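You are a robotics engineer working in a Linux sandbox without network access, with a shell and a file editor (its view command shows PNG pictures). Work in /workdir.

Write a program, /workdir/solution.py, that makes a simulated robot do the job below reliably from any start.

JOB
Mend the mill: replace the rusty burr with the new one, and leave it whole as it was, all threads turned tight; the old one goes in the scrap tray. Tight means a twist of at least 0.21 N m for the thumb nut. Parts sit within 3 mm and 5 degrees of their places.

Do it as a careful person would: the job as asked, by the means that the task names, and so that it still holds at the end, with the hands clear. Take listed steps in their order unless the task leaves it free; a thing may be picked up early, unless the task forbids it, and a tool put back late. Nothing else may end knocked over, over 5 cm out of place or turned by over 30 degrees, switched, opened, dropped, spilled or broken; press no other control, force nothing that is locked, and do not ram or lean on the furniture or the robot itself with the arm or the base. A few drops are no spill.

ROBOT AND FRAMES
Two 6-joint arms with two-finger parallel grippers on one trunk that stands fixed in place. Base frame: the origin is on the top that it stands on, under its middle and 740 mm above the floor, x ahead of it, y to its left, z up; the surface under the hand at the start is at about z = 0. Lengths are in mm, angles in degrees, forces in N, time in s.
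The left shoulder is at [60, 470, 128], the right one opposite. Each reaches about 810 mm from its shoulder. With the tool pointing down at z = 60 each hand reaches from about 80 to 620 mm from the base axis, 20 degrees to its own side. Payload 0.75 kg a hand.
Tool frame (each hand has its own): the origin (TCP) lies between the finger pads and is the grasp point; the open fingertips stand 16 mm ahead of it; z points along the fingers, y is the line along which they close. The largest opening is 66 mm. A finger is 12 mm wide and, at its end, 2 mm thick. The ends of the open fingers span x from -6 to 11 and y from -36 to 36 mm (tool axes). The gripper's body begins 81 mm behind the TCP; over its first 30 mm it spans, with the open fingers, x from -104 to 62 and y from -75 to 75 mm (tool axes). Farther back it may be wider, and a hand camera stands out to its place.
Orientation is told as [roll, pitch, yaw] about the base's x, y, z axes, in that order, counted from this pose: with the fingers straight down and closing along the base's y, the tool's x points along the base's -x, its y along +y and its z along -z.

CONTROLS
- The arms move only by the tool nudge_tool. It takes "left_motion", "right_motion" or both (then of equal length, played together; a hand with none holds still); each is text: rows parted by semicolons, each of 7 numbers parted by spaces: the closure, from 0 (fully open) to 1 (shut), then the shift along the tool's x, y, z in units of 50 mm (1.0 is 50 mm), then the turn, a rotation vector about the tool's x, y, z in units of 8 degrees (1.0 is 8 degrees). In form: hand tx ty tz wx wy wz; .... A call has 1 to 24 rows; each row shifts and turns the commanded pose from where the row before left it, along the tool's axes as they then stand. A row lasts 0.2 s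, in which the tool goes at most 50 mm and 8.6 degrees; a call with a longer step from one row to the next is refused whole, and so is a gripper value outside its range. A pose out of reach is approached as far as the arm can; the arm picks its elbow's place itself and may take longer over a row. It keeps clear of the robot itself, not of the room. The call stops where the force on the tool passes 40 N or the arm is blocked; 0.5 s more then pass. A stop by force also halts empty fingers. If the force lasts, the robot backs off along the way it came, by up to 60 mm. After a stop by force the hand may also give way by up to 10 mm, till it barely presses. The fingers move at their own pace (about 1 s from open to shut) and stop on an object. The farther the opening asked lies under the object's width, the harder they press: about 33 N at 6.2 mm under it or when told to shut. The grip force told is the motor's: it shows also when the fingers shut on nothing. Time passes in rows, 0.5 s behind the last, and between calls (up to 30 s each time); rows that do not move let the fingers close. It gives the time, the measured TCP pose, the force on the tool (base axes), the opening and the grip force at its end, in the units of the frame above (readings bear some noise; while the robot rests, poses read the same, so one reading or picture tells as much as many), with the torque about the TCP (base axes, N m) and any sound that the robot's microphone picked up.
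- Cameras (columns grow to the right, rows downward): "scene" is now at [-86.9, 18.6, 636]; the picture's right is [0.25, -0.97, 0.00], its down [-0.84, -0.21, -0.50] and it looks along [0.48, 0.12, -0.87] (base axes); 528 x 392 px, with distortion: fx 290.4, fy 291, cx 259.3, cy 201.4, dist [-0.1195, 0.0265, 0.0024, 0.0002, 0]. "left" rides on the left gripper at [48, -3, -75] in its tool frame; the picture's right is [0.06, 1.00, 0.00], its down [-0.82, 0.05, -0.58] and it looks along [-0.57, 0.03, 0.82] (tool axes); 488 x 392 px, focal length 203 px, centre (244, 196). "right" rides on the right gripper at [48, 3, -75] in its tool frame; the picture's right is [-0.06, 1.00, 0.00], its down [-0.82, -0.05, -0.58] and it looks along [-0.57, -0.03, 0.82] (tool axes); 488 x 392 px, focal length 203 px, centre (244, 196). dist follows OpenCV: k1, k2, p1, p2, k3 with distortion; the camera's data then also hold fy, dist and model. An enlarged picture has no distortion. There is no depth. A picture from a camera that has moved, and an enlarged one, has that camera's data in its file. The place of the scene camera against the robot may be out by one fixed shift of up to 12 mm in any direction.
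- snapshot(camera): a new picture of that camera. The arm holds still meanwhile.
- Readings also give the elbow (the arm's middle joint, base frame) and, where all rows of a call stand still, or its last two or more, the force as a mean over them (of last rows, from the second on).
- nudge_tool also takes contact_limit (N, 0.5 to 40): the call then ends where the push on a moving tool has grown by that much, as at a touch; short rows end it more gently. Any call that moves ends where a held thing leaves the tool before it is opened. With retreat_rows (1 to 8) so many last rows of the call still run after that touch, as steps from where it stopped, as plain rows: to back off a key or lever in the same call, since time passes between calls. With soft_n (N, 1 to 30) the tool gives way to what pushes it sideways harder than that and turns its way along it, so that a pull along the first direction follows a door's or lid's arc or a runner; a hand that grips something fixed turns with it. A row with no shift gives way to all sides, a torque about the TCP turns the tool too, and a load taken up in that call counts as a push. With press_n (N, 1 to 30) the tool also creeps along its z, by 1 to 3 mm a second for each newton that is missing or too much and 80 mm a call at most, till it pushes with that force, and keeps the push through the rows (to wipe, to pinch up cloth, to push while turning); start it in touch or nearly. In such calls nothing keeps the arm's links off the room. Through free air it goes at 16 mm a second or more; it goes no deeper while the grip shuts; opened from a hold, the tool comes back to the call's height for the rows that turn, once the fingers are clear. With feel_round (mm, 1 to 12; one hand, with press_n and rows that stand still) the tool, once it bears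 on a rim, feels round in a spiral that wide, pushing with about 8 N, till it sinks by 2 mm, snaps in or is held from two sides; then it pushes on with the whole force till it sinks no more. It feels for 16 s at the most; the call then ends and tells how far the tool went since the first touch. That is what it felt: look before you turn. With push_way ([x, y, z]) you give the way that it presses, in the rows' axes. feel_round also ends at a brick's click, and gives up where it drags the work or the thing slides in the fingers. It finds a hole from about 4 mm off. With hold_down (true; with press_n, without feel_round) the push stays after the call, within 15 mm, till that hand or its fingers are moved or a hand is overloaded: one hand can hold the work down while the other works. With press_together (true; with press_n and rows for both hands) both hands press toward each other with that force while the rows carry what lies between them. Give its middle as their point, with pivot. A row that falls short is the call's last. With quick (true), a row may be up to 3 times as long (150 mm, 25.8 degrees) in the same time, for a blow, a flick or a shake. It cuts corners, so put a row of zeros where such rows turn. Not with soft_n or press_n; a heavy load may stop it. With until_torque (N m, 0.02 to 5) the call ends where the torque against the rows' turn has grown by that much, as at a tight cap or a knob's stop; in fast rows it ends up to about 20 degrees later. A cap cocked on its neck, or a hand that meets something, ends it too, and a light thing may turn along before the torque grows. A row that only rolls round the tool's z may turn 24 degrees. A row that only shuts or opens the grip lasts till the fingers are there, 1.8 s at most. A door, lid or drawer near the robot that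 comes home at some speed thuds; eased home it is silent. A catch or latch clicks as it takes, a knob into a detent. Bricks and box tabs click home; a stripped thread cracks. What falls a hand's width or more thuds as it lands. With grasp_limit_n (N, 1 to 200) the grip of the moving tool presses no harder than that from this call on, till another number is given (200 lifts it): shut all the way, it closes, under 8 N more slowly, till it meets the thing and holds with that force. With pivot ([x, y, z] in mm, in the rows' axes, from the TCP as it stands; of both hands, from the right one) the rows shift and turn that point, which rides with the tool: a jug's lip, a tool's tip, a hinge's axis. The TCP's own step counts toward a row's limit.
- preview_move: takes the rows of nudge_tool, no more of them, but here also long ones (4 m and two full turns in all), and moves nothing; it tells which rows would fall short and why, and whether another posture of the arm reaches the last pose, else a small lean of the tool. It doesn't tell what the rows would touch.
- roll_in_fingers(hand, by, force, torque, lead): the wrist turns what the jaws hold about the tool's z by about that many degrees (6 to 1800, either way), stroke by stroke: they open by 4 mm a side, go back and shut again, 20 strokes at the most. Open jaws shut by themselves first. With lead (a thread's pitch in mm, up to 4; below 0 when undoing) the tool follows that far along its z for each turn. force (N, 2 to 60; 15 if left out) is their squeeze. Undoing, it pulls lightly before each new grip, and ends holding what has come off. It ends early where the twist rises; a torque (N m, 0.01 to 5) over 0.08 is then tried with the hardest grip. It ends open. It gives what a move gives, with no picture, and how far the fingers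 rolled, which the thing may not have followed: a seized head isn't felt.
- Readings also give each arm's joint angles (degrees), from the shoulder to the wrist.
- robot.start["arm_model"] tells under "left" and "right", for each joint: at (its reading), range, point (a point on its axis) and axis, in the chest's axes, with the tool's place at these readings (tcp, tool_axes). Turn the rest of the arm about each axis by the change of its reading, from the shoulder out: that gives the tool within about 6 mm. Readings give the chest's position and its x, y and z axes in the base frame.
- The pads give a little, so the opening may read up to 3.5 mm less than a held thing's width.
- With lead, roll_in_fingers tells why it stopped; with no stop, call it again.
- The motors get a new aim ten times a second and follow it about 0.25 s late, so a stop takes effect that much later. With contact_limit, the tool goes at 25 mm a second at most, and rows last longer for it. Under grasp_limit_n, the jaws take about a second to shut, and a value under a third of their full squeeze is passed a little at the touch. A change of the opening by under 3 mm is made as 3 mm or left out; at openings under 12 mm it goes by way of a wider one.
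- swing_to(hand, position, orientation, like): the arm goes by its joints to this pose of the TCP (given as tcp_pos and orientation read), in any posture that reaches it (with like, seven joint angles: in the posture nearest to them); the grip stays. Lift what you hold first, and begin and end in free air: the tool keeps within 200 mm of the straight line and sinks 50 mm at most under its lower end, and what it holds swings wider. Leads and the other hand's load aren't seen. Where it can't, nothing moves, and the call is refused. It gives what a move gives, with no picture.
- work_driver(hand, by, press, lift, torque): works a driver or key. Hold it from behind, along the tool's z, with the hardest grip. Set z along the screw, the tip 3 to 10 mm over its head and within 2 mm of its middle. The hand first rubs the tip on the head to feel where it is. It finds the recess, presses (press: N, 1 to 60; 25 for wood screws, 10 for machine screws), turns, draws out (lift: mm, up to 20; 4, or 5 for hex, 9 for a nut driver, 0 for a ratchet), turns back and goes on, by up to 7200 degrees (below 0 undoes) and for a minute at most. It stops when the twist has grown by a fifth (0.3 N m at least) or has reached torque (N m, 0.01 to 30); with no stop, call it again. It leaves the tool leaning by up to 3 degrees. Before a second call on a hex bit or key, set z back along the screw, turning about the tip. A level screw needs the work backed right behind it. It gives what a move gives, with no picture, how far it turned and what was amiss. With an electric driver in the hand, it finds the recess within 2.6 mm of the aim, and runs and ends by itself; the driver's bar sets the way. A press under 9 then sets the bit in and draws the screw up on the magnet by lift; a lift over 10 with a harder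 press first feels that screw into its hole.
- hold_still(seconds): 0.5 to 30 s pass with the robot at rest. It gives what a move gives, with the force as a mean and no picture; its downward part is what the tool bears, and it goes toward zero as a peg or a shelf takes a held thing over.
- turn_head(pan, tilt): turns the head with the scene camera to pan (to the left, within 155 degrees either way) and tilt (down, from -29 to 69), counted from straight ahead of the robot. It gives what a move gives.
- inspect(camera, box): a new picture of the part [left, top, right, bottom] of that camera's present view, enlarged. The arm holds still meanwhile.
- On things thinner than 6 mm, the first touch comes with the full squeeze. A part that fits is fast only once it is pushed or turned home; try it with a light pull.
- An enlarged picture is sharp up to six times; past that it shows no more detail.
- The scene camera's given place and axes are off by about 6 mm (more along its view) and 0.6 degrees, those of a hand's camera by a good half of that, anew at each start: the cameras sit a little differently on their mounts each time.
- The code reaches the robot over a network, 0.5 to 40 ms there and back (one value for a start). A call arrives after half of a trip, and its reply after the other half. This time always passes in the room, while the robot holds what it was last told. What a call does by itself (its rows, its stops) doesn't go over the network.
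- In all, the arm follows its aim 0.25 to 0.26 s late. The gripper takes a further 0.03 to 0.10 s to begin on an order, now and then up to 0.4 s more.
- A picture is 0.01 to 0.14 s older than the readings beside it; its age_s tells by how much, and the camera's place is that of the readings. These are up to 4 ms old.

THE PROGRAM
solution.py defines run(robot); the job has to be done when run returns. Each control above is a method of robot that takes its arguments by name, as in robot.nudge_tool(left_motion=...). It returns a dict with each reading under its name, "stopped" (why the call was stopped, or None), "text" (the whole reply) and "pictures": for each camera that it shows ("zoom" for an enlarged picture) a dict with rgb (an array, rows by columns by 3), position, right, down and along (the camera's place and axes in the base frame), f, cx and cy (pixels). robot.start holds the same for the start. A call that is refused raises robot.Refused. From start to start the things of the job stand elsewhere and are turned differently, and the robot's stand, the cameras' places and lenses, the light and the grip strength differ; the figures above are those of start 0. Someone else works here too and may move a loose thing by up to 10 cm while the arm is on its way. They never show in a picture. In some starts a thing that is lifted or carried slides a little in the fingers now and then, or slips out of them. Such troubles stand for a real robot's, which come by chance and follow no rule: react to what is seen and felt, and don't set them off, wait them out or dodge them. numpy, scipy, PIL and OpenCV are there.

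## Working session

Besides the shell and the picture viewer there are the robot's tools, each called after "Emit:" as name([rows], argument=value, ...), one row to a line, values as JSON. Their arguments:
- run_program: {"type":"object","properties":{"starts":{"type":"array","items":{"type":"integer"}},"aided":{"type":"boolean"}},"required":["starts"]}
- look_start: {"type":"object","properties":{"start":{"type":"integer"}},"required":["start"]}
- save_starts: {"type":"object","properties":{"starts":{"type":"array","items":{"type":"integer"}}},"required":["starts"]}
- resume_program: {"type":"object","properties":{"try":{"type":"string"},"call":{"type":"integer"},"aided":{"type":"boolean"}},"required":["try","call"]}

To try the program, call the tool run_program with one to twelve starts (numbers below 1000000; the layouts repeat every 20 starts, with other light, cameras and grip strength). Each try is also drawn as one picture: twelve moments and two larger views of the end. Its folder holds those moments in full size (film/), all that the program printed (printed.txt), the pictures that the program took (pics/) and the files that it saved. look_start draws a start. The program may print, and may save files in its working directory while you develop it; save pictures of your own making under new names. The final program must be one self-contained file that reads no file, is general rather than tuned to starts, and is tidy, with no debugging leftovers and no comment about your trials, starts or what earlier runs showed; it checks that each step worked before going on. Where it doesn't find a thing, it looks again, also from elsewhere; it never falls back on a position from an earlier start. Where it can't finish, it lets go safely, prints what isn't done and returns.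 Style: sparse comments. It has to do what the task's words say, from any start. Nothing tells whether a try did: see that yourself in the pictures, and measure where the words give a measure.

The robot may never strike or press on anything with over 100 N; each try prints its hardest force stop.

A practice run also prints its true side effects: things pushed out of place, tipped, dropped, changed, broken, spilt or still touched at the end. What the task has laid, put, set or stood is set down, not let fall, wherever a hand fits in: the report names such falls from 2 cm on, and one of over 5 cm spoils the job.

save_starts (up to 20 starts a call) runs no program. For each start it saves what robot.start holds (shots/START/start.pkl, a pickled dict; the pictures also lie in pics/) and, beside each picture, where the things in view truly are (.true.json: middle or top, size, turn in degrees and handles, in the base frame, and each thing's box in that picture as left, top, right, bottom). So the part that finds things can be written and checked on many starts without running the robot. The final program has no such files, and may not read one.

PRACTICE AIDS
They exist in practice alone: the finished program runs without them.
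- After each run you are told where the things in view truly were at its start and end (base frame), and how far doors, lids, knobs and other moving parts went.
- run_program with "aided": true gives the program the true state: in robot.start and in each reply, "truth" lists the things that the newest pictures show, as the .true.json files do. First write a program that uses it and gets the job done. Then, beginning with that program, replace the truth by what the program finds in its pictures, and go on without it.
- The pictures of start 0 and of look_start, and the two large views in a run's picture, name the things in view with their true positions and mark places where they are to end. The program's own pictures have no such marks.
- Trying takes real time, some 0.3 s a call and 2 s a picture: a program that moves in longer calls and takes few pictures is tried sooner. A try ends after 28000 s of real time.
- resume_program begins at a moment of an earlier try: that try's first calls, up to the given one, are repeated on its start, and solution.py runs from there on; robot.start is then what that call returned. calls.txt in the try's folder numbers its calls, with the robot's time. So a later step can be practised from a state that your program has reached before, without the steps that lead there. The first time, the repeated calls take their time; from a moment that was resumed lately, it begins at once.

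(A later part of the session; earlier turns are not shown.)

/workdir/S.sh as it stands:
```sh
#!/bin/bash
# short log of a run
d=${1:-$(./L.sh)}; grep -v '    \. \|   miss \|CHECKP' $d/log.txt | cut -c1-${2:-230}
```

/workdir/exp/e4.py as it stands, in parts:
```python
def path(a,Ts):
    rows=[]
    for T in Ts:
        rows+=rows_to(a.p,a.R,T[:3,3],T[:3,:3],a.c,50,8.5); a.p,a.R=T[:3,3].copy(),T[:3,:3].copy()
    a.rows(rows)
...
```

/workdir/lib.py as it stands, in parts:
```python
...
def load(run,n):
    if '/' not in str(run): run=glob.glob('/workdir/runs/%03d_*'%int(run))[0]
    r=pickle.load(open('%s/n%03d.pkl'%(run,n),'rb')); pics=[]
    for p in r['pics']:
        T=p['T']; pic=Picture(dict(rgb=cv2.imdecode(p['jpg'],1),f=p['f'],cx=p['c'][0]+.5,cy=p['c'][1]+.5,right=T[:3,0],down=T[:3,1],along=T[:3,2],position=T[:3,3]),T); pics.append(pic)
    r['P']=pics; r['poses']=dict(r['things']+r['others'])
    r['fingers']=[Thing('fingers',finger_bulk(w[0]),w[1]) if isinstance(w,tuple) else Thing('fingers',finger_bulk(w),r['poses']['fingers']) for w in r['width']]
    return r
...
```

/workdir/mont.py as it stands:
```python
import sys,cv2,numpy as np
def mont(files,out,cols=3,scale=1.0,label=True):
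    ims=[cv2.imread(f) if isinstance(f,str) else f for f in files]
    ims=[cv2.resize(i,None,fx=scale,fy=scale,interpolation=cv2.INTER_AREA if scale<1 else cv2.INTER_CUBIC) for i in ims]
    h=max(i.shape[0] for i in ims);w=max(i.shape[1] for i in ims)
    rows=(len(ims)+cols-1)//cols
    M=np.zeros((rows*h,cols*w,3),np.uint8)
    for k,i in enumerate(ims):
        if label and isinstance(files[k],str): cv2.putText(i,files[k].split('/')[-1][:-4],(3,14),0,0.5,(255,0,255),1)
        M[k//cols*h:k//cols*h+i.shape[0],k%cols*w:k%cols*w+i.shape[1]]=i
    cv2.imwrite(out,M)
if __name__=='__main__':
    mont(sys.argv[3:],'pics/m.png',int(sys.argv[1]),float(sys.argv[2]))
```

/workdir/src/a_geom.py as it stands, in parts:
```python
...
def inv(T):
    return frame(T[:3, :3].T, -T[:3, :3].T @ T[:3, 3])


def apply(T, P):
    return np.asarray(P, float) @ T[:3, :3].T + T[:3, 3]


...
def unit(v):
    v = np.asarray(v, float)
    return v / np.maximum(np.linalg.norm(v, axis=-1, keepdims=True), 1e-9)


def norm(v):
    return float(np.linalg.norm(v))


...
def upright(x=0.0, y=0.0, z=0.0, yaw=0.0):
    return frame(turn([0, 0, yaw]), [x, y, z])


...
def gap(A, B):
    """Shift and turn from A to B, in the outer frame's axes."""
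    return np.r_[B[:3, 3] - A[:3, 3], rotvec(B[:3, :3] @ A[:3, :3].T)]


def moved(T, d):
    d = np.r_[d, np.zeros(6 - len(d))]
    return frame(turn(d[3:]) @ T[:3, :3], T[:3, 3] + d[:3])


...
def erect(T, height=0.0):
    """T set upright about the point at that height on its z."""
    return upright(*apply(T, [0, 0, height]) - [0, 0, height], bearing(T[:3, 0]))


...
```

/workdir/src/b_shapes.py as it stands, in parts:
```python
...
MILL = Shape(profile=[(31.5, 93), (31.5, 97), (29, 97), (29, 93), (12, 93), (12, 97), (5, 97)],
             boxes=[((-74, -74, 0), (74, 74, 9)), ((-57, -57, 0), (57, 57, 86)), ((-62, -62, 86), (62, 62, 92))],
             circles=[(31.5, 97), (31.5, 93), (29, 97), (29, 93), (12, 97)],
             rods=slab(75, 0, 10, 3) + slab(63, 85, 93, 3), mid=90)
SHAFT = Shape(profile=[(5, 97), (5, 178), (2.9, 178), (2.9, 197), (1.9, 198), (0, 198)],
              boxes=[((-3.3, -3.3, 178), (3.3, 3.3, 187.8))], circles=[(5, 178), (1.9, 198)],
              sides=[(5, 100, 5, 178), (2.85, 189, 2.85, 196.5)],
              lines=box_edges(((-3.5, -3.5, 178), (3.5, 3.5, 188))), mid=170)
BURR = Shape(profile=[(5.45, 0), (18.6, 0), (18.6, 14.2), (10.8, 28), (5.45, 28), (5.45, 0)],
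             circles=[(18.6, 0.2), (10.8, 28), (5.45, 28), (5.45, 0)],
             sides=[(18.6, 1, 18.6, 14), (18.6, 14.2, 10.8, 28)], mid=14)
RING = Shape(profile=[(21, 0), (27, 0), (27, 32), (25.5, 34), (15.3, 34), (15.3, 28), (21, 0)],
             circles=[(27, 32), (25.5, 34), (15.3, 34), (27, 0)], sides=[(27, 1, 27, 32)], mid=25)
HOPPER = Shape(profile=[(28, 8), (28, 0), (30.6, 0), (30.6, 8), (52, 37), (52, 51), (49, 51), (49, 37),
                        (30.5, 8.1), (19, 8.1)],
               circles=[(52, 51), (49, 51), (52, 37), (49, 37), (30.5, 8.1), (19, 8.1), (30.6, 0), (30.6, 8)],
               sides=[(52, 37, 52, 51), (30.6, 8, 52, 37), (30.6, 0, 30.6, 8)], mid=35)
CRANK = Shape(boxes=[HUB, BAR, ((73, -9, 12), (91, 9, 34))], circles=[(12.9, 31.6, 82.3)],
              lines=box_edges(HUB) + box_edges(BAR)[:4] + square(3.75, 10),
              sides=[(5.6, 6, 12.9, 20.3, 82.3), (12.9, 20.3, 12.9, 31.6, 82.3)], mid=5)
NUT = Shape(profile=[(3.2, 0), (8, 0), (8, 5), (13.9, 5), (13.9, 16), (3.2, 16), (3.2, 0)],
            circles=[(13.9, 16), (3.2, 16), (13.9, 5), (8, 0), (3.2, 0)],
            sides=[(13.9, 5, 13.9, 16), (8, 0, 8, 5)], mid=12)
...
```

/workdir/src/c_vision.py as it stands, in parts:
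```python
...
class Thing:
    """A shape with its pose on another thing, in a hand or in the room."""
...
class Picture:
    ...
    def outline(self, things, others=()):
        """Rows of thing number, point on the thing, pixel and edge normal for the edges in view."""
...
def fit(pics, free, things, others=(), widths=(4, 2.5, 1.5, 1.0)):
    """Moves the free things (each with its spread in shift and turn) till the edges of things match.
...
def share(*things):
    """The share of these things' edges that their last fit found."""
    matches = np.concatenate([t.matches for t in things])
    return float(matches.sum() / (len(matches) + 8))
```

View /workdir/pics/m.png

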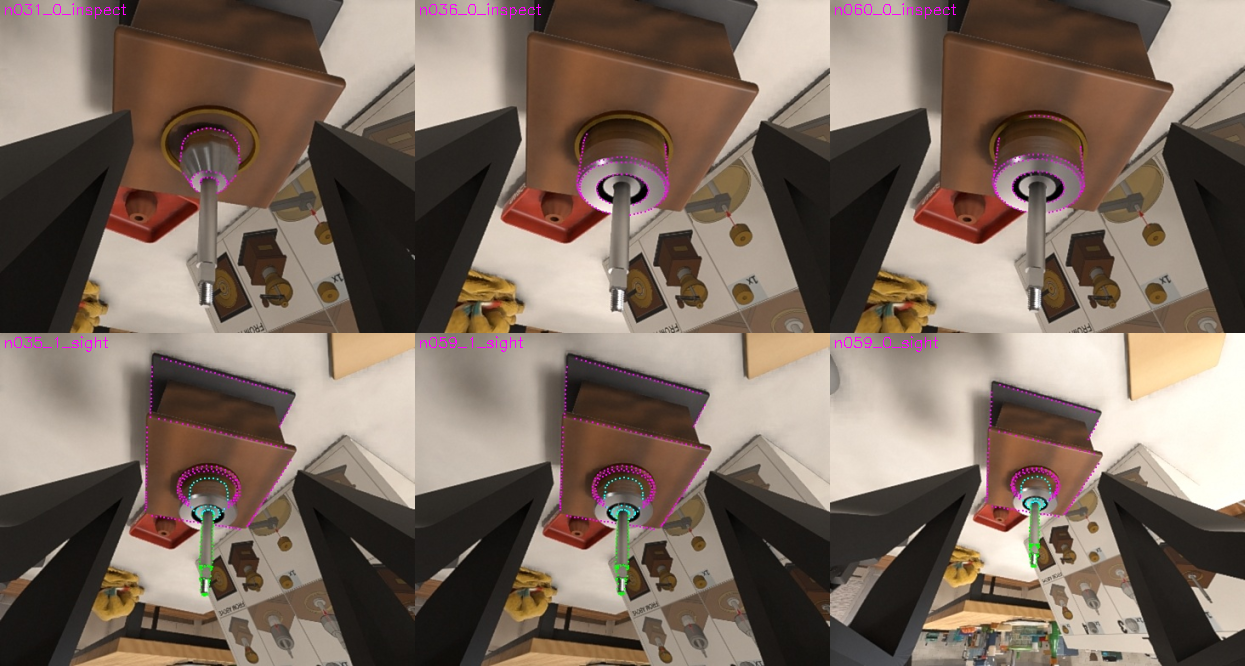

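```bash
cd /workdir && cat > t11.py <<'E'
from lib import *
run='runs/030_start9'
for a,b in ((30,31),(35,36),(59,60)):
    r=load(run,a); r2=load(run,b)
    mill=Thing('mill',MILL,r['poses']['mill']); shaft=Thing('shaft',SHAFT,np.eye(4),mill)
    new=Thing('new',BURR,upright(z=97),mill); ring=Thing('ring',RING,upright(z=93),mill)
    T0=mill.T
    things=[mill,shaft,new]+([ring] if a>30 else [])
    for pic in r['P']+r2['P']:
        mill.T=T0; new.T=upright(z=97); ring.T=upright(z=93)
        fit([pic],{mill:[3,3,3,1,1,1]},[mill,shaft],things+r['fingers'],(4,2.5,1.5,1,1))
        s=share(mill); g=gap(T0,mill.T)
        p=things[-1]
        fit([pic],{p:[3,3,3,2,2,0]},[p],things+r['fingers'],(4,2.5,1.5,1,1))
        print(a,round(pic.f),round(s,2),g,'|',round(share(p),2),gap(np.eye(4),p.T),'eye',apply(inv(mill.T),pic.T[:3,3]))
E
python3 t11.py; python3 mont.py 2 1.2 runs/030_start9/n024_*.jpg runs/030_start9/n028_*.jpg
```

```text
30 203 0.72 [-0.3  -0.2  -0.04 -0.1   0.1  -0.2 ] | 0.63 [-0.73  0.19 96.69  0.6   0.16  0.  ] eye [-161.22  -36.31  255.03]
30 264 0.7 [-0.07  0.14 -0.09  0.16  0.1  -0.06] | 0.65 [-1.42 -0.43 97.03 -0.05 -0.07  0.  ] eye [-162.11  -35.85  254.47]
30 406 0.77 [-1.16  3.89  3.54 -0.33 -0.63  0.35] | 0.7 [ 1.01 -0.02 97.03  0.25 -0.45  0.  ] eye [-155.24  -32.76  253.17]
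35 203 0.73 [-0.03 -0.28 -0.33 -0.22 -0.03 -0.17] | 0.65 [-0.85  0.15 93.23 -0.12 -0.46  0.  ] eye [-163.6   -33.76  251.86]
35 263 0.74 [ 0.01  0.16 -0.18  0.2   0.1  -0.09] | 0.7 [-1.85 -0.01 93.67  0.15 -1.2   0.  ] eye [-165.16  -33.6   250.48]
35 406 0.6 [-0.53  2.15  1.01  0.31 -0.04  0.07] | 0.83 [-1.67 -0.09 93.89  0.33 -0.8   0.  ] eye [-163.45  -32.61  249.25]
59 203 0.72 [-0.57 -0.51 -0.51 -0.24  0.21 -0.52] | 0.65 [-1.53  0.16 92.57 -0.12 -1.26  0.  ] eye [-162.52  -38.96  252.94]
59 263 0.69 [-0.51 -0.03 -0.17  0.12  0.3  -0.39] | 0.69 [-3.79 -0.06 93.74  0.23 -1.26  0.  ] eye [-163.82  -38.6   251.58]
59 406 0.79 [-1.15  3.91  2.03 -0.08 -0.52  0.43] | 0.82 [-0.93 -0.1  92.92 -0.13 -0.06  0.  ] eye [-158.26  -34.07  251.21]
```

View /workdir/pics/m.png

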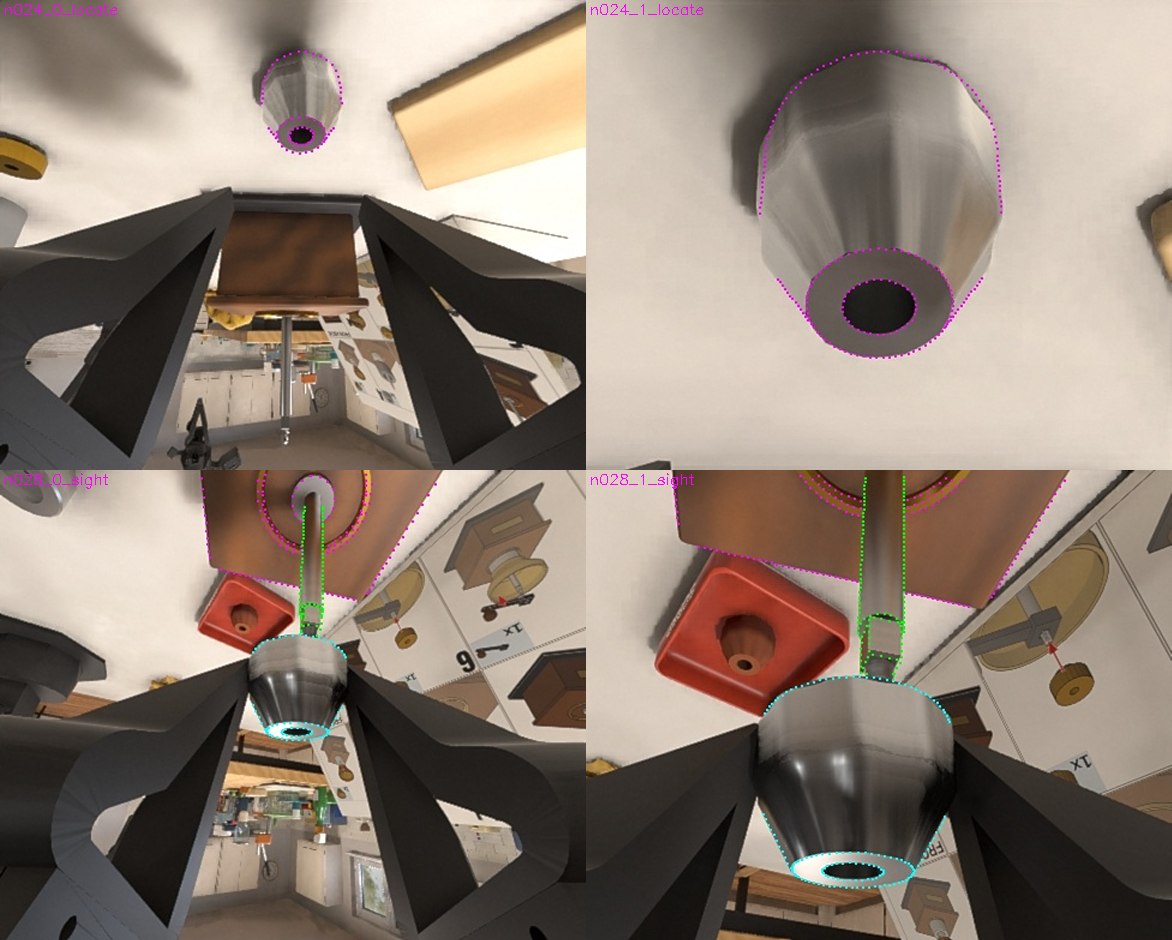

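```bash
cd /workdir && cat > t11.py <<'E'
from lib import *
run='runs/030_start9'
r=load(run,30); r2=load(run,31)
mill=Thing('mill',MILL,r['poses']['mill']); shaft=Thing('shaft',SHAFT,np.eye(4),mill); new=Thing('new',BURR,upright(z=97),mill)
out=[]
for pic,box in ((r['P'][1],(110,20,390,380)),(r2['P'][0],(110,10,420,380))):
    k=3; im=cv2.resize(pic.rgb[:,:,::-1],None,fx=k,fy=k,interpolation=cv2.INTER_CUBIC)
    for row in pic.outline([mill,shaft,new],r['fingers']):
        cv2.circle(im,tuple(np.round((row[4:6]+.5)*k-.5).astype(int)),1,(0,255,0),-1)
    out.append(im[10*k:380*k,box[0]*k:box[2]*k])
cv2.imwrite('pics/m.png',np.hstack(out))
E
python3 t11.py; ./S.sh runs/030_start9 200 | grep "sight\|mount" | head -24 | cut -c1-150
```

```text
[8] NOTE 3 mount 0.90 [ 48.01  -4.45 -70.15]
[14] NOTE 5 sight all 0.74 mil 0.72 sha 0.56 hop 0.71 cra 0.74 thu 0.79 [309.1   64.33  -0.04] [  1.12  -0.91 -69.92]
[17] NOTE 6 sight all 0.71 mil 0.73 sha 0.51 hop 0.74 cra 0.57 thu 0.55 [306.6   65.96  -0.62] [  0.03   0.18 -68.42]
[20] NOTE 7 sight all 0.76 mil 0.82 sha 0.52 hop 0.72 cra 0.77 thu 0.79 [306.47  64.04   0.03] [  0.2   -0.05 -69.06]
[28] NOTE 9 sight all 0.68 mil 0.76 sha 0.37 hop 0.70 cra 0.58 thu 0.63 [305.    65.49  -0.45] [  0.14   0.61 -68.97] thumb nut [  0.1   0.1 188.3  -0
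[36] NOTE 10 sight all 0.67 mil 0.67 sha 0.53 hop 0.73 cra 0.51 thu 0.62 [305.11  65.11   0.14] [  0.09   0.56 -69.53] thumb nut [  0.    0.  189.1  -
[51] NOTE 11 sight all 0.67 mil 0.55 sha 0.42 hop 0.72 cra 0.56 thu 0.62 [304.87  65.44   0.21] [  0.14   0.69 -69.34] thumb nut [  0.    0.1 191.   -
[63] NOTE 12 sight all 0.69 mil 0.50 sha 0.52 hop 0.74 cra 0.60 thu 0.63 [304.27  66.18   0.17] [  0.27   1.04 -69.02] thumb nut [ -0.3   0.  192.9   
[80] NOTE 13 sight all 0.72 mil 0.62 sha 0.44 hop 0.72 cra 0.64 thu 0.77 [307.36  64.57   0.18] [  0.28  -0.33 -67.77] thumb nut [  0.    0.2 194.3  -
[109] NOTE 14 sight all 0.77 mil 0.77 sha 0.46 hop 0.77 cra 0.78 [307.38  64.61   0.35] [  0.29  -0.27 -68.5 ] crank [ -0.1  -0.1 178.8  -0.    4.9  -
[112] NOTE 15 sight all 0.73 mil 0.65 sha 0.56 hop 0.73 cra 0.75 [307.22  64.09   0.45] [  0.14  -0.31 -68.49] crank [ -0.3  -0.1 179.1  -0.    5.1  -
[139] NOTE 16 sight all 0.75 mil 0.78 sha 0.74 hop 0.74 [306.46  65.1    0.52] [  0.24   0.02 -68.99] hopper [  0.4   1.  118.1   0.8  -0.6   0. ]
[142] NOTE 17 sight all 0.69 mil 0.86 sha 0.76 hop 0.63 [306.42  64.89   0.38] [  0.22   0.02 -69.  ] hopper [  0.5   1.3 118.4   1.   -0.6   0. ]
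[172] NOTE 18 sight all 0.83 mil 0.90 sha 0.70 rus 0.76 rin 0.82 [306.34  64.86  -0.3 ] [  0.13   0.08 -68.84] ring burr [-0.1 -1.7 93.  -0.3  0.2  0.
[175] NOTE 19 sight all 0.79 mil 0.78 sha 0.75 rus 0.76 rin 0.78 [306.71  64.79  -0.22] [  0.07   0.03 -68.86] ring burr [ 0.  -1.7 93.2 -0.2 -0.   0.
[206] NOTE 20 sight all 0.78 mil 0.83 sha 0.74 rus 0.58 [306.45  64.85  -0.6 ] [  0.14   0.08 -68.74] rusty burr [ 0.  -0.  97.   0.1 -0.4  0. ]
[209] NOTE 21 sight all 0.78 mil 0.80 sha 0.76 rus 0.68 [307.05  64.73  -0.35] [  0.    -0.08 -68.79] rusty burr [ 0.2  0.1 97.   0.  -0.   0. ]
[289] NOTE 28 sight all 0.83 mil 0.86 sha 0.76 [306.34  65.    -0.57] [  0.17   0.13 -68.81]
[292] NOTE 29 sight all 0.81 mil 0.86 sha 0.73 [306.55  65.06  -0.33] [  0.21   0.12 -68.77]
[329] NOTE 30 sight all 0.67 mil 0.66 sha 0.67 [307.87  60.63  -2.99] [ -0.02   0.75 -69.16]
[342] NOTE 33 sight all 0.71 mil 0.80 sha 0.70 new 0.25 [306.3   64.96  -0.34] [  0.17   0.17 -68.95]
[360] NOTE 34 sight all 0.80 mil 0.81 sha 0.73 new 0.00 [306.55  64.9   -0.09] [  0.1    0.17 -68.91]
[372] NOTE 35 sight all 0.68 mil 0.68 sha 0.68 new 0.56 [307.72  60.53  -2.05] [ -0.05   0.59 -69.21]
[376] NOTE 37 sight all 0.70 mil 0.54 sha 0.58 new 0.70 rin 0.85 [308.54  59.04  -1.04] [ -0.94  -1.33 -69.08] ring burr [-2.8  0.  93.8  0.   1.8 -0.
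```

View /workdir/pics/m.png

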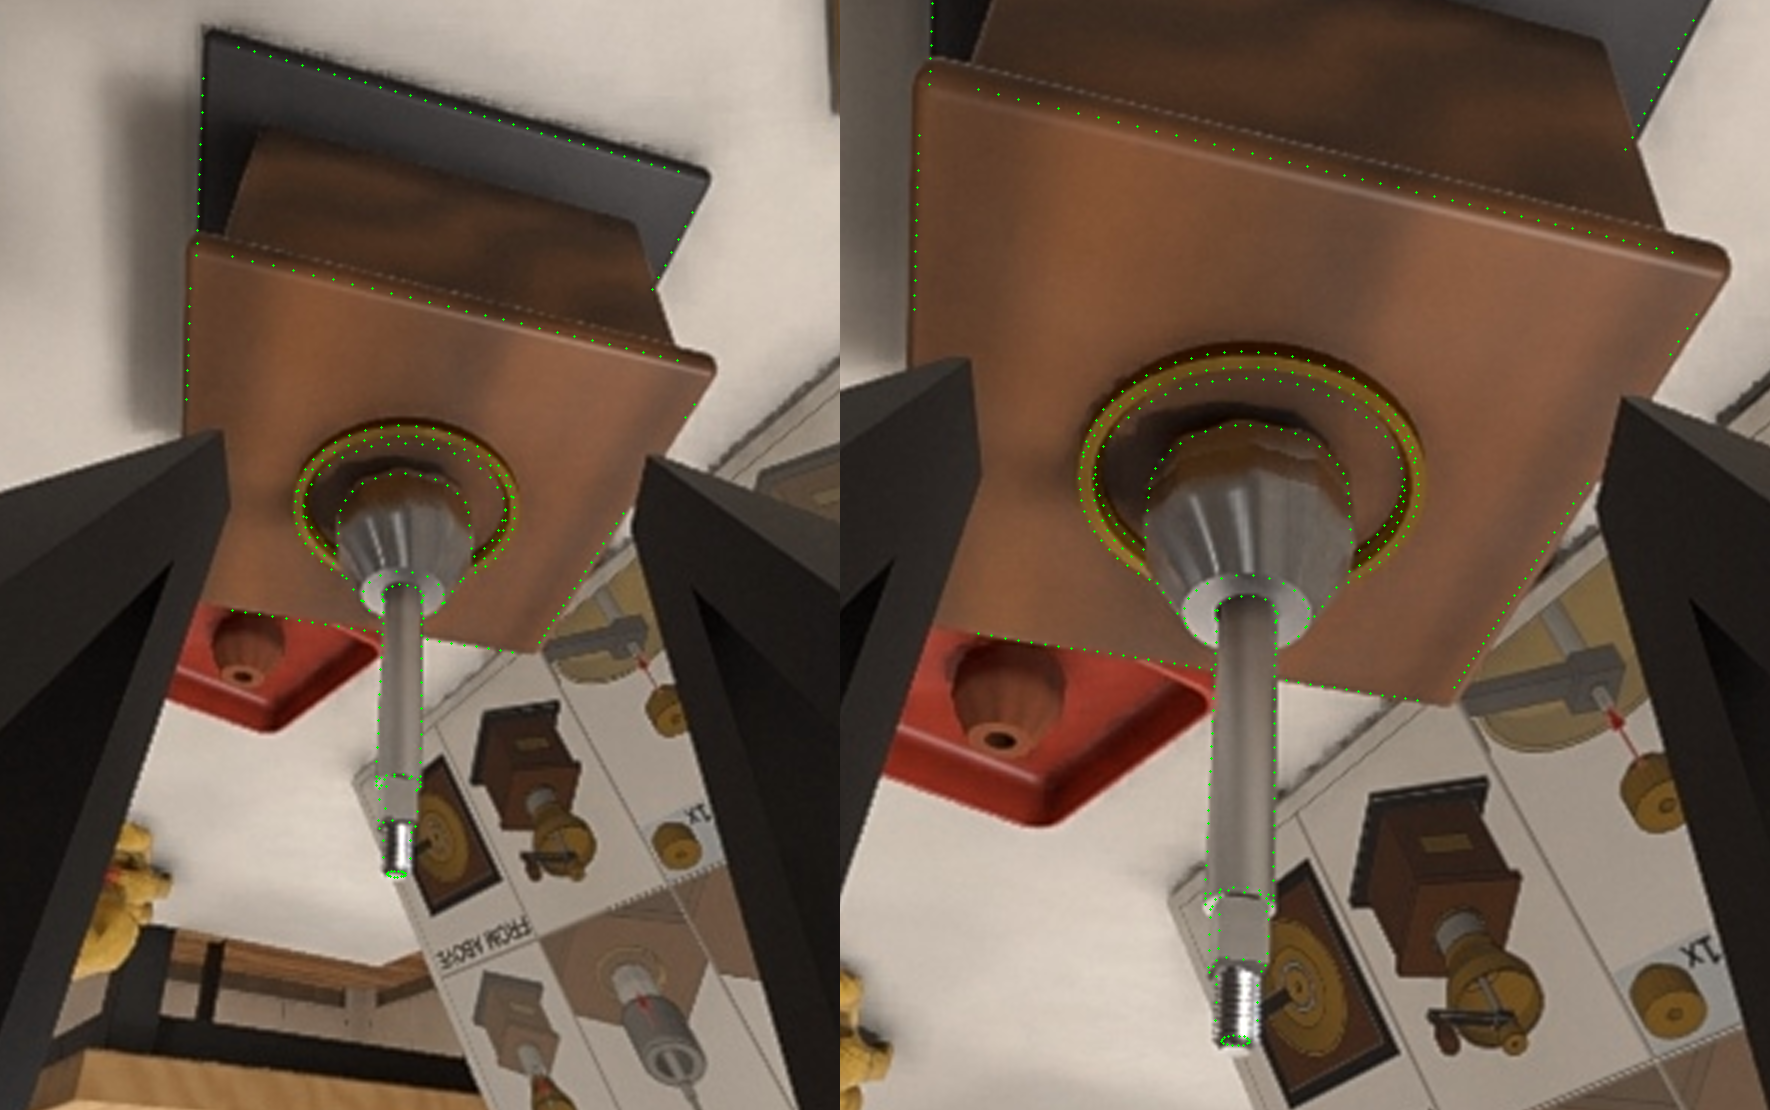

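```bash
cd /workdir && cat > t11.py <<'E'
from lib import *
import sys,time
SH={'mill':MILL,'shaft':SHAFT,'rusty burr':BURR,'new burr':BURR,'ring burr':RING,'hopper':HOPPER,'crank':CRANK,'thumb nut':NUT}
for run in sorted(glob.glob('runs/030_*')):
  n=0;bad=0;tt=0
  for p in sorted(glob.glob(run+'/n*_0_sight.jpg')):
    k=int(os.path.basename(p)[1:4]); r=load(run,k)
    if run.endswith('9') and 70<k<108: continue
    mill=Thing('mill',MILL,r['poses']['mill']); things=[mill]; others=list(r['fingers'])
    for nm,T in r['things'][1:]:
        rel=inv(mill.T)@T
        if nm=='shaft' or norm(rel[:2,3])<5 and abs(rel[2,3]-{'rusty burr':97,'new burr':97,'ring burr':93,'hopper':119,'crank':178,'thumb nut':191}[nm])<5: things.append(Thing(nm,SH[nm],rel,mill))
    for nm,T in r['others']:
        if nm in SH and nm not in [t.name for t in things]:
            rel=inv(mill.T)@T
            others.append(Thing(nm,SH[nm],rel,mill) if norm(rel[:2,3])<3 and rel[2,3]<125 else Thing(nm,SH[nm],T))
    T0=mill.T; res=[]; ray=unit(apply(T0,[0,0,110])-r['P'][0].T[:3,3]); t0=time.time()
    for d in (0,-4,4,-8,8):
        mill.T=moved(T0,d*ray)
        fit(r['P'],{mill:[3,3,2,.4,.4,.5]},things,others,(1.5,1,1))
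        res.append((share(*things),gap(erect(T0,150),erect(mill.T,150))[:3]))
    tt+=time.time()-t0
    b=max(res,key=lambda x:x[0]); n+=1
    if norm(b[1]-res[0][1])>0.8:
        bad+=1; print(run[-7:],k,[round(x[0],2) for x in res],res[0][1],b[1])
  print(run,n,bad,tt/n/5)
E
python3 t11.py
```

```text
start12 25 [0.73, 0.74, 0.73, 0.74, 0.71] [ 0.07 -0.06 -0.04] [-0.58  1.34  1.48]
start12 26 [0.68, 0.67, 0.68, 0.79, 0.68] [-0.03  0.06  0.09] [-3.41  7.44  1.58]
start12 33 [0.67, 0.68, 0.67, 0.61, 0.7] [ 0.13 -0.3  -0.2 ] [ 0.53 -1.02 -1.32]
runs/030_start12 22 3 0.07143861813978716
_start2 42 [0.64, 0.65, 0.62, 0.66, 0.62] [ 0.08 -0.37  0.23] [-1.23  3.73  0.65]
runs/030_start2 45 1 0.07011035495334202
_start3 5 [0.71, 0.75, 0.71, 0.75, 0.72] [-0.04  0.06  0.06] [-0.48  0.83  1.02]
_start3 20 [0.63, 0.64, 0.64, 0.67, 0.64] [ 0.34 -0.4  -0.51] [-2.55  4.25  2.61]
runs/030_start3 45 2 0.07311873647901747
_start5 23 [0.7, 0.71, 0.7, 0.7, 0.69] [ 0.01  0.16 -0.05] [-0.17 -0.41  0.54]
_start5 33 [0.68, 0.75, 0.67, 0.66, 0.68] [ 0.16 -0.43 -0.05] [-1.08  3.81  0.98]
_start5 37 [0.57, 0.79, 0.4, 0.46, 0.28] [-0.01  0.04 -0.01] [-0.38  1.7  -0.13]
runs/030_start5 43 3 0.07480076412821926
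_start7 25 [0.72, 0.73, 0.71, 0.74, 0.7] [0.01 0.05 0.11] [-0.61  1.35  1.52]
_start7 26 [0.7, 0.69, 0.69, 0.78, 0.68] [-0.02  0.1   0.08] [-3.79  7.83  1.5 ]
runs/030_start7 19 2 0.07907477680005526
_start9 30 [0.67, 0.68, 0.67, 0.7, 0.68] [ 0.13 -0.16 -0.07] [-3.09  5.15  2.87]
_start9 35 [0.69, 0.69, 0.68, 0.69, 0.68] [ 0.13 -0.18 -0.13] [-2.61  4.78  1.88]
_start9 41 [0.68, 0.68, 0.68, 0.7, 0.67] [ 0.21 -0.29 -0.31] [-2.72  4.75  2.02]
_start9 47 [0.69, 0.69, 0.69, 0.69, 0.68] [ 0.13 -0.2  -0.14] [-2.78  4.91  1.99]
_start9 52 [0.61, 0.74, 0.53, 0.42, 0.38] [-0.  0.  0.] [-1.2   1.91 -0.18]
_start9 53 [0.68, 0.68, 0.68, 0.69, 0.67] [ 0.17 -0.23 -0.23] [-2.82  4.81  1.9 ]
_start9 59 [0.67, 0.68, 0.67, 0.68, 0.67] [ 0.13 -0.21 -0.13] [-2.77  4.74  1.92]
_start9 65 [0.68, 0.68, 0.68, 0.69, 0.68] [ 0.18 -0.27 -0.23] [-2.76  4.69  2.06]
runs/030_start9 68 8 0.07141053886974559
```

```bash
cd /workdir && sed -i 's/for d in (0,-4,4,-8,8):/cam=r["P"][0].T[:3,:3]\n    for d in [0*ray,-4*ray,4*ray,-8*ray,8*ray,*(s*cam[:,i] for s in (-2,2) for i in (0,1))]:/; s/mill.T=moved(T0,d\*ray)/mill.T=moved(T0,d)/' t11.py && python3 t11.py; python3 mont.py 3 0.85 runs/030_start5/n037_*.jpg runs/030_start12/n026_*.jpg runs/030_start9/n052_*.jpg
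```

```text
start12 25 [0.73, 0.74, 0.73, 0.74, 0.71, 0.73, 0.73, 0.73, 0.73] [ 0.07 -0.06 -0.04] [-0.58  1.34  1.48]
start12 26 [0.68, 0.67, 0.68, 0.79, 0.68, 0.68, 0.79, 0.68, 0.68] [-0.03  0.06  0.09] [-3.28  7.19  1.37]
start12 33 [0.67, 0.68, 0.67, 0.61, 0.7, 0.68, 0.67, 0.68, 0.68] [ 0.13 -0.3  -0.2 ] [ 0.53 -1.02 -1.32]
runs/030_start12 22 3 0.13194626678120008
_start2 42 [0.64, 0.65, 0.62, 0.66, 0.62, 0.65, 0.66, 0.65, 0.65] [ 0.08 -0.37  0.23] [-1.16  3.44  0.22]
runs/030_start2 45 1 0.1268592103322347
_start3 5 [0.71, 0.75, 0.71, 0.75, 0.72, 0.71, 0.75, 0.71, 0.72] [-0.04  0.06  0.06] [-0.48  0.83  1.02]
_start3 20 [0.63, 0.64, 0.64, 0.67, 0.64, 0.61, 0.66, 0.64, 0.64] [ 0.34 -0.4  -0.51] [-2.55  4.25  2.61]
runs/030_start3 45 2 0.1242070452372233
_start5 23 [0.7, 0.71, 0.7, 0.7, 0.69, 0.71, 0.71, 0.7, 0.7] [ 0.01  0.16 -0.05] [-0.17 -0.41  0.54]
_start5 33 [0.68, 0.75, 0.67, 0.66, 0.68, 0.67, 0.74, 0.68, 0.67] [ 0.16 -0.43 -0.05] [-1.08  3.81  0.98]
_start5 37 [0.57, 0.79, 0.4, 0.46, 0.28, 0.49, 0.79, 0.42, 0.5] [-0.01  0.04 -0.01] [-0.38  1.7  -0.13]
runs/030_start5 43 3 0.12901874253916185
_start7 25 [0.72, 0.73, 0.71, 0.74, 0.7, 0.72, 0.72, 0.72, 0.71] [0.01 0.05 0.11] [-0.61  1.35  1.52]
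_start7 26 [0.7, 0.69, 0.69, 0.78, 0.68, 0.69, 0.68, 0.69, 0.69] [-0.02  0.1   0.08] [-3.79  7.83  1.5 ]
runs/030_start7 19 2 0.12424249900014776
_start9 30 [0.67, 0.68, 0.67, 0.7, 0.68, 0.68, 0.7, 0.68, 0.67] [ 0.13 -0.16 -0.07] [-3.09  5.15  2.87]
_start9 35 [0.69, 0.69, 0.68, 0.69, 0.68, 0.69, 0.69, 0.69, 0.69] [ 0.13 -0.18 -0.13] [-2.61  4.78  1.88]
_start9 41 [0.68, 0.68, 0.68, 0.7, 0.67, 0.68, 0.69, 0.68, 0.68] [ 0.21 -0.29 -0.31] [-2.72  4.75  2.02]
_start9 47 [0.69, 0.69, 0.69, 0.69, 0.68, 0.69, 0.69, 0.69, 0.69] [ 0.13 -0.2  -0.14] [-2.78  4.91  1.99]
_start9 52 [0.61, 0.74, 0.53, 0.42, 0.38, 0.49, 0.74, 0.45, 0.57] [-0.  0.  0.] [-1.17  1.88 -0.21]
_start9 53 [0.68, 0.68, 0.68, 0.69, 0.67, 0.68, 0.68, 0.68, 0.68] [ 0.17 -0.23 -0.23] [-2.82  4.81  1.9 ]
_start9 59 [0.67, 0.68, 0.67, 0.68, 0.67, 0.67, 0.67, 0.67, 0.68] [ 0.13 -0.21 -0.13] [-2.77  4.74  1.92]
_start9 65 [0.68, 0.68, 0.68, 0.69, 0.68, 0.68, 0.69, 0.68, 0.69] [ 0.18 -0.27 -0.23] [-2.76  4.69  2.06]
runs/030_start9 68 8 0.11030270983191097
```

View /workdir/pics/m.png

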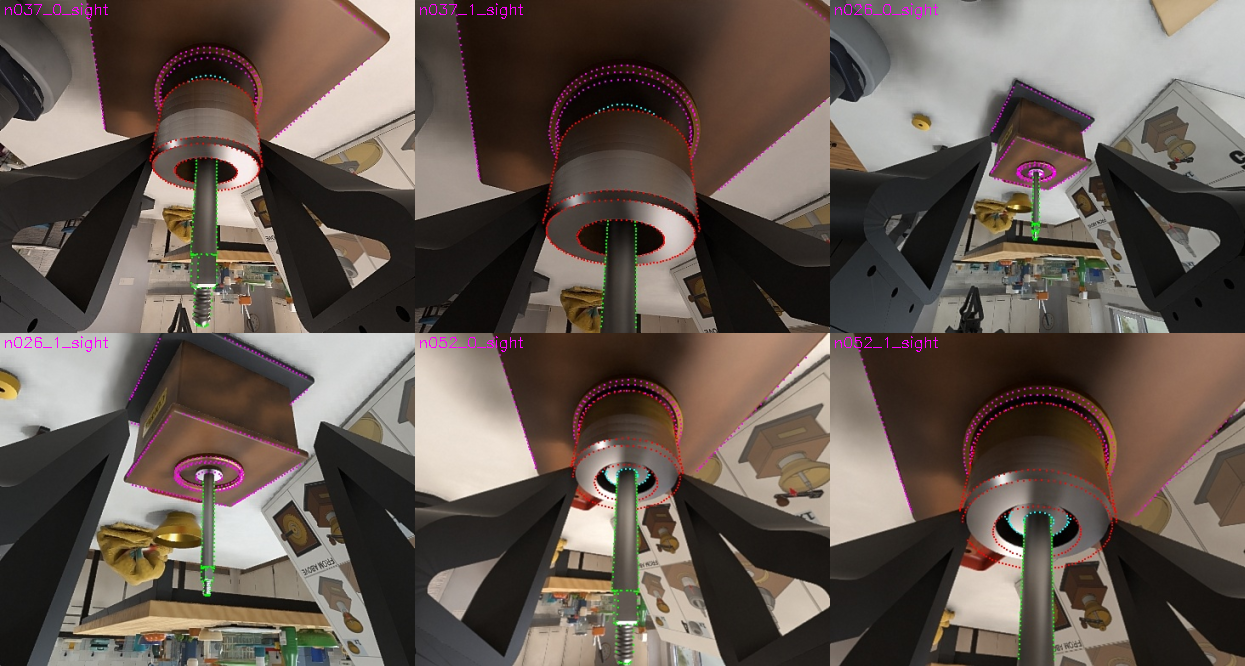

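```bash
cd /workdir && python3 - <<'E'
import json,glob
for s in range(20):
    f=glob.glob('shots/%d/pics/*scene.true.json'%s)[0]; d=json.load(open(f))
    things=d['things'] if isinstance(d,dict) and 'things' in d else d
    if s==0: print([t['name'] for t in things]); print(things[-1])
    print(s,[(t['name'][:8],t.get('centre'),t.get('tilt'),t.get('yaw'),t.get('size') if 'board' in t['name'] else '') for t in things if t['name']=='new burr' or 'board' in t['name']])
E
cat build.py exp/main.py ed.py; grep -h "stopped in" runs/030_start[23]/log.txt | cut -c1-330
```

```text
['coffee mill', 'new burr', 'ring burr', 'bean hopper', 'mill crank', 'thumb nut', 'rusty burr', 'mill scrap', 'small yellow t-shirt', 'spare part board', 'coffee mill leaflet']
{'name': 'coffee mill leaflet', 'centre': [548.0, 131.0, 133.0], 'size': [420.0, 193.0, 265.0], 'yaw': -95.0, 'tilt': 0, 'foot_top_z': [0.0, 265.0], 'box': [196, 15, 376, 165]}
0 [('new burr', [223.0, 348.0, 23.0], 0, 4.0, ''), ('spare pa', [252.0, 314.0, 5.0], 0, -102.0, [90.0, 90.0, 9.0])]
1 [('new burr', [224.0, 358.0, 20.0], 24, -106.0, ''), ('spare pa', [255.0, 306.0, 5.0], 0, -87.0, [90.0, 90.0, 9.0])]
2 [('new burr', [351.0, 196.0, 20.0], 21, -45.0, ''), ('spare pa', [294.0, 220.0, 5.0], 0, -90.0, [90.0, 90.0, 9.0])]
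3 [('new burr', [256.0, 286.0, 23.0], 0, -53.0, ''), ('spare pa', [295.0, 320.0, 5.0], 0, -90.0, [90.0, 90.0, 9.0])]
4 [('new burr', [292.0, 152.0, 23.0], 0, 14.0, ''), ('spare pa', [295.0, 170.0, 5.0], 0, -90.0, [90.0, 90.0, 9.0])]
5 [('new burr', [229.0, 230.0, 23.0], 0, -61.0, ''), ('spare pa', [264.0, 236.0, 5.0], 0, -87.0, [90.0, 90.0, 9.0])]
6 [('new burr', [305.0, 114.0, 20.0], 22, 65.0, ''), ('spare pa', [296.0, 168.0, 5.0], 0, -85.0, [90.0, 90.0, 9.0])]
7 [('new burr', [264.0, 202.0, 20.0], 20, -50.0, ''), ('spare pa', [325.0, 210.0, 5.0], 0, -104.0, [90.0, 90.0, 9.0])]
8 [('new burr', [222.0, 277.0, 23.0], 0, -8.0, ''), ('spare pa', [245.0, 320.0, 5.0], 0, -90.0, [90.0, 90.0, 9.0])]
9 [('new burr', [244.0, 222.0, 14.0], 0, -33.0, ''), ('spare pa', [349.0, 251.0, 5.0], 0, -120.0, [90.0, 90.0, 9.0])]
10 [('new burr', [306.0, 306.0, 23.0], 0, -23.0, ''), ('spare pa', [297.0, 264.0, 5.0], 0, -85.0, [90.0, 90.0, 9.0])]
11 [('new burr', [320.0, 131.0, 23.0], 0, 164.0, ''), ('spare pa', [295.0, 170.0, 5.0], 0, -90.0, [90.0, 90.0, 9.0])]
12 [('new burr', [341.0, 279.0, 20.0], 24, 133.0, ''), ('spare pa', [302.0, 232.0, 5.0], 0, -103.0, [90.0, 90.0, 9.0])]
13 [('new burr', [341.0, 355.0, 23.0], 0, 172.0, ''), ('spare pa', [298.0, 325.0, 5.0], 0, -90.0, [90.0, 90.0, 9.0])]
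14 [('new burr', [258.0, 172.0, 23.0], 0, 141.0, ''), ('spare pa', [260.0, 197.0, 5.0], 0, -114.0, [90.0, 90.0, 9.0])]
15 [('new burr', [203.0, 357.0, 23.0], 0, -63.0, ''), ('spare pa', [246.0, 327.0, 5.0], 0, -74.0, [90.0, 90.0, 9.0])]
16 [('new burr', [289.0, 247.0, 23.0], 0, -39.0, ''), ('spare pa', [249.0, 237.0, 5.0], 0, -73.0, [90.0, 90.0, 9.0])]
17 [('new burr', [350.0, 289.0, 20.0], 22, -120.0, ''), ('spare pa', [294.0, 270.0, 5.0], 0, -90.0, [90.0, 90.0, 9.0])]
18 [('new burr', [324.0, 316.0, 23.0], 0, -146.0, ''), ('spare pa', [297.0, 276.0, 5.0], 0, -85.0, [90.0, 90.0, 9.0])]
19 [('new burr', [304.0, 273.0, 20.0], 22, -163.0, ''), ('spare pa', [301.0, 213.0, 5.0], 0, -71.0, [90.0, 90.0, 9.0])]
import sys,glob,re,pickle,zlib,base64,io
# usage: build.py final | build.py main.py [run_dir checkpoint]
parts=sorted(glob.glob('src/[a-z]_*.py'))
src=''.join(open(p).read() for p in parts)
if sys.argv[1]=='final':
    src=''.join(l for l in src.splitlines(True) if '#DEV' not in l)
    open('solution.py','w').write(src)
else:
    src+='\n'+open('src/dev.py').read()
    if len(sys.argv)>2:
        blob=open(f'{sys.argv[2]}/ck_{sys.argv[3]}.bin','rb').read()
        st=pickle.load(open(f'{sys.argv[2]}/start.pkl','rb'))
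        src+='\nSTATE=%r\n'%base64.b64encode(zlib.compress(pickle.dumps((st,blob)))).decode()
        print([l for l in open(f'{sys.argv[2]}/log.txt') if 'CHECKPOINT '+sys.argv[3].replace('_',' ')+' real' in l])
    src+='\n'+open('exp/common.py').read()+'\n'+open(sys.argv[1]).read()
    open('solution.py','w').write(src)
compile(src,'solution.py','exec')
_run=run
def run(robot):
    if 'STATE' in globals():
        j=restore(robot); j.mend(); j.finish()
    else: _run(Spy(robot))
class Ed:
    def __init__(s,p): s.p='/workdir/src/'+p; s.s=open(s.p).read()
    def rep(s,a,b,n=1):
        assert s.s.count(a)==n,(a,s.s.count(a)); s.s=s.s.replace(a,b)
    def cut(s,a,b,new):
        "replace from a (incl.) up to b (excl.)"
        assert s.s.count(a)==1,(a,s.s.count(a)); i=s.s.index(a); k=s.s.index(b,i+1); s.s=s.s[:i]+new+s.s[k:]
    def save(s): open(s.p,'w').write(s.s)
[208]    . r 345.90 [206.16 -17.55 143.65] [  2.7 -32.7  73. ] F [ 0.8 -0.6 -1.8] tw 0.03 w 9.70 32.70 stopped in row 6 (right hand): the held thing left the tool; the commanded pose is now the measured one
[208] TROUBLE Slip stopped in row 6 (right hand): the held thing left the tool; the commanded pose is now the measured one rusty burr
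[278]    . l 443.70 [361.44 188.3   53.15] [  0.1 -11.1   0.6] F [ 1.4 -0.4  0.6] tw 0.06 w 0.00 23.40 stopped in row 6 (left hand): the held thing left the tool; the commanded pose is now the measured one
[278] TROUBLE Slip stopped in row 6 (left hand): the held thing left the tool; the commanded pose is now the measured one new burr
[566]    . r 866.50 [198.    -8.69 206.12] [ -2.9   2.7 -25.8] F [-2.7 -4.2 -1.2] tw 0.26 w 25.20 32.70 stopped in row 4 (right hand): the torque grew by the amount asked; the commanded pose is now the measured one
[268]    . l 369.20 [254.15 282.55 176.3 ] [ -2.3 -29.6 -27. ] F [-0.2  1.   0.3] tw -0.02 w 0.00 25.60 stopped in row 6 (left hand): the held thing left the tool; the commanded pose is now the measured one
[268] TROUBLE Slip stopped in row 6 (left hand): the held thing left the tool; the commanded pose is now the measured one new burr
[553]    . l 747.30 [315.45  90.96 207.84] [  -1.8   -4.8 -150.4] F [ 3.6 -4.7  4.3] tw 0.39 w 25.90 32.90 stopped in row 3 (left hand): the torque grew by the amount asked; the commanded pose is now the measured one
```

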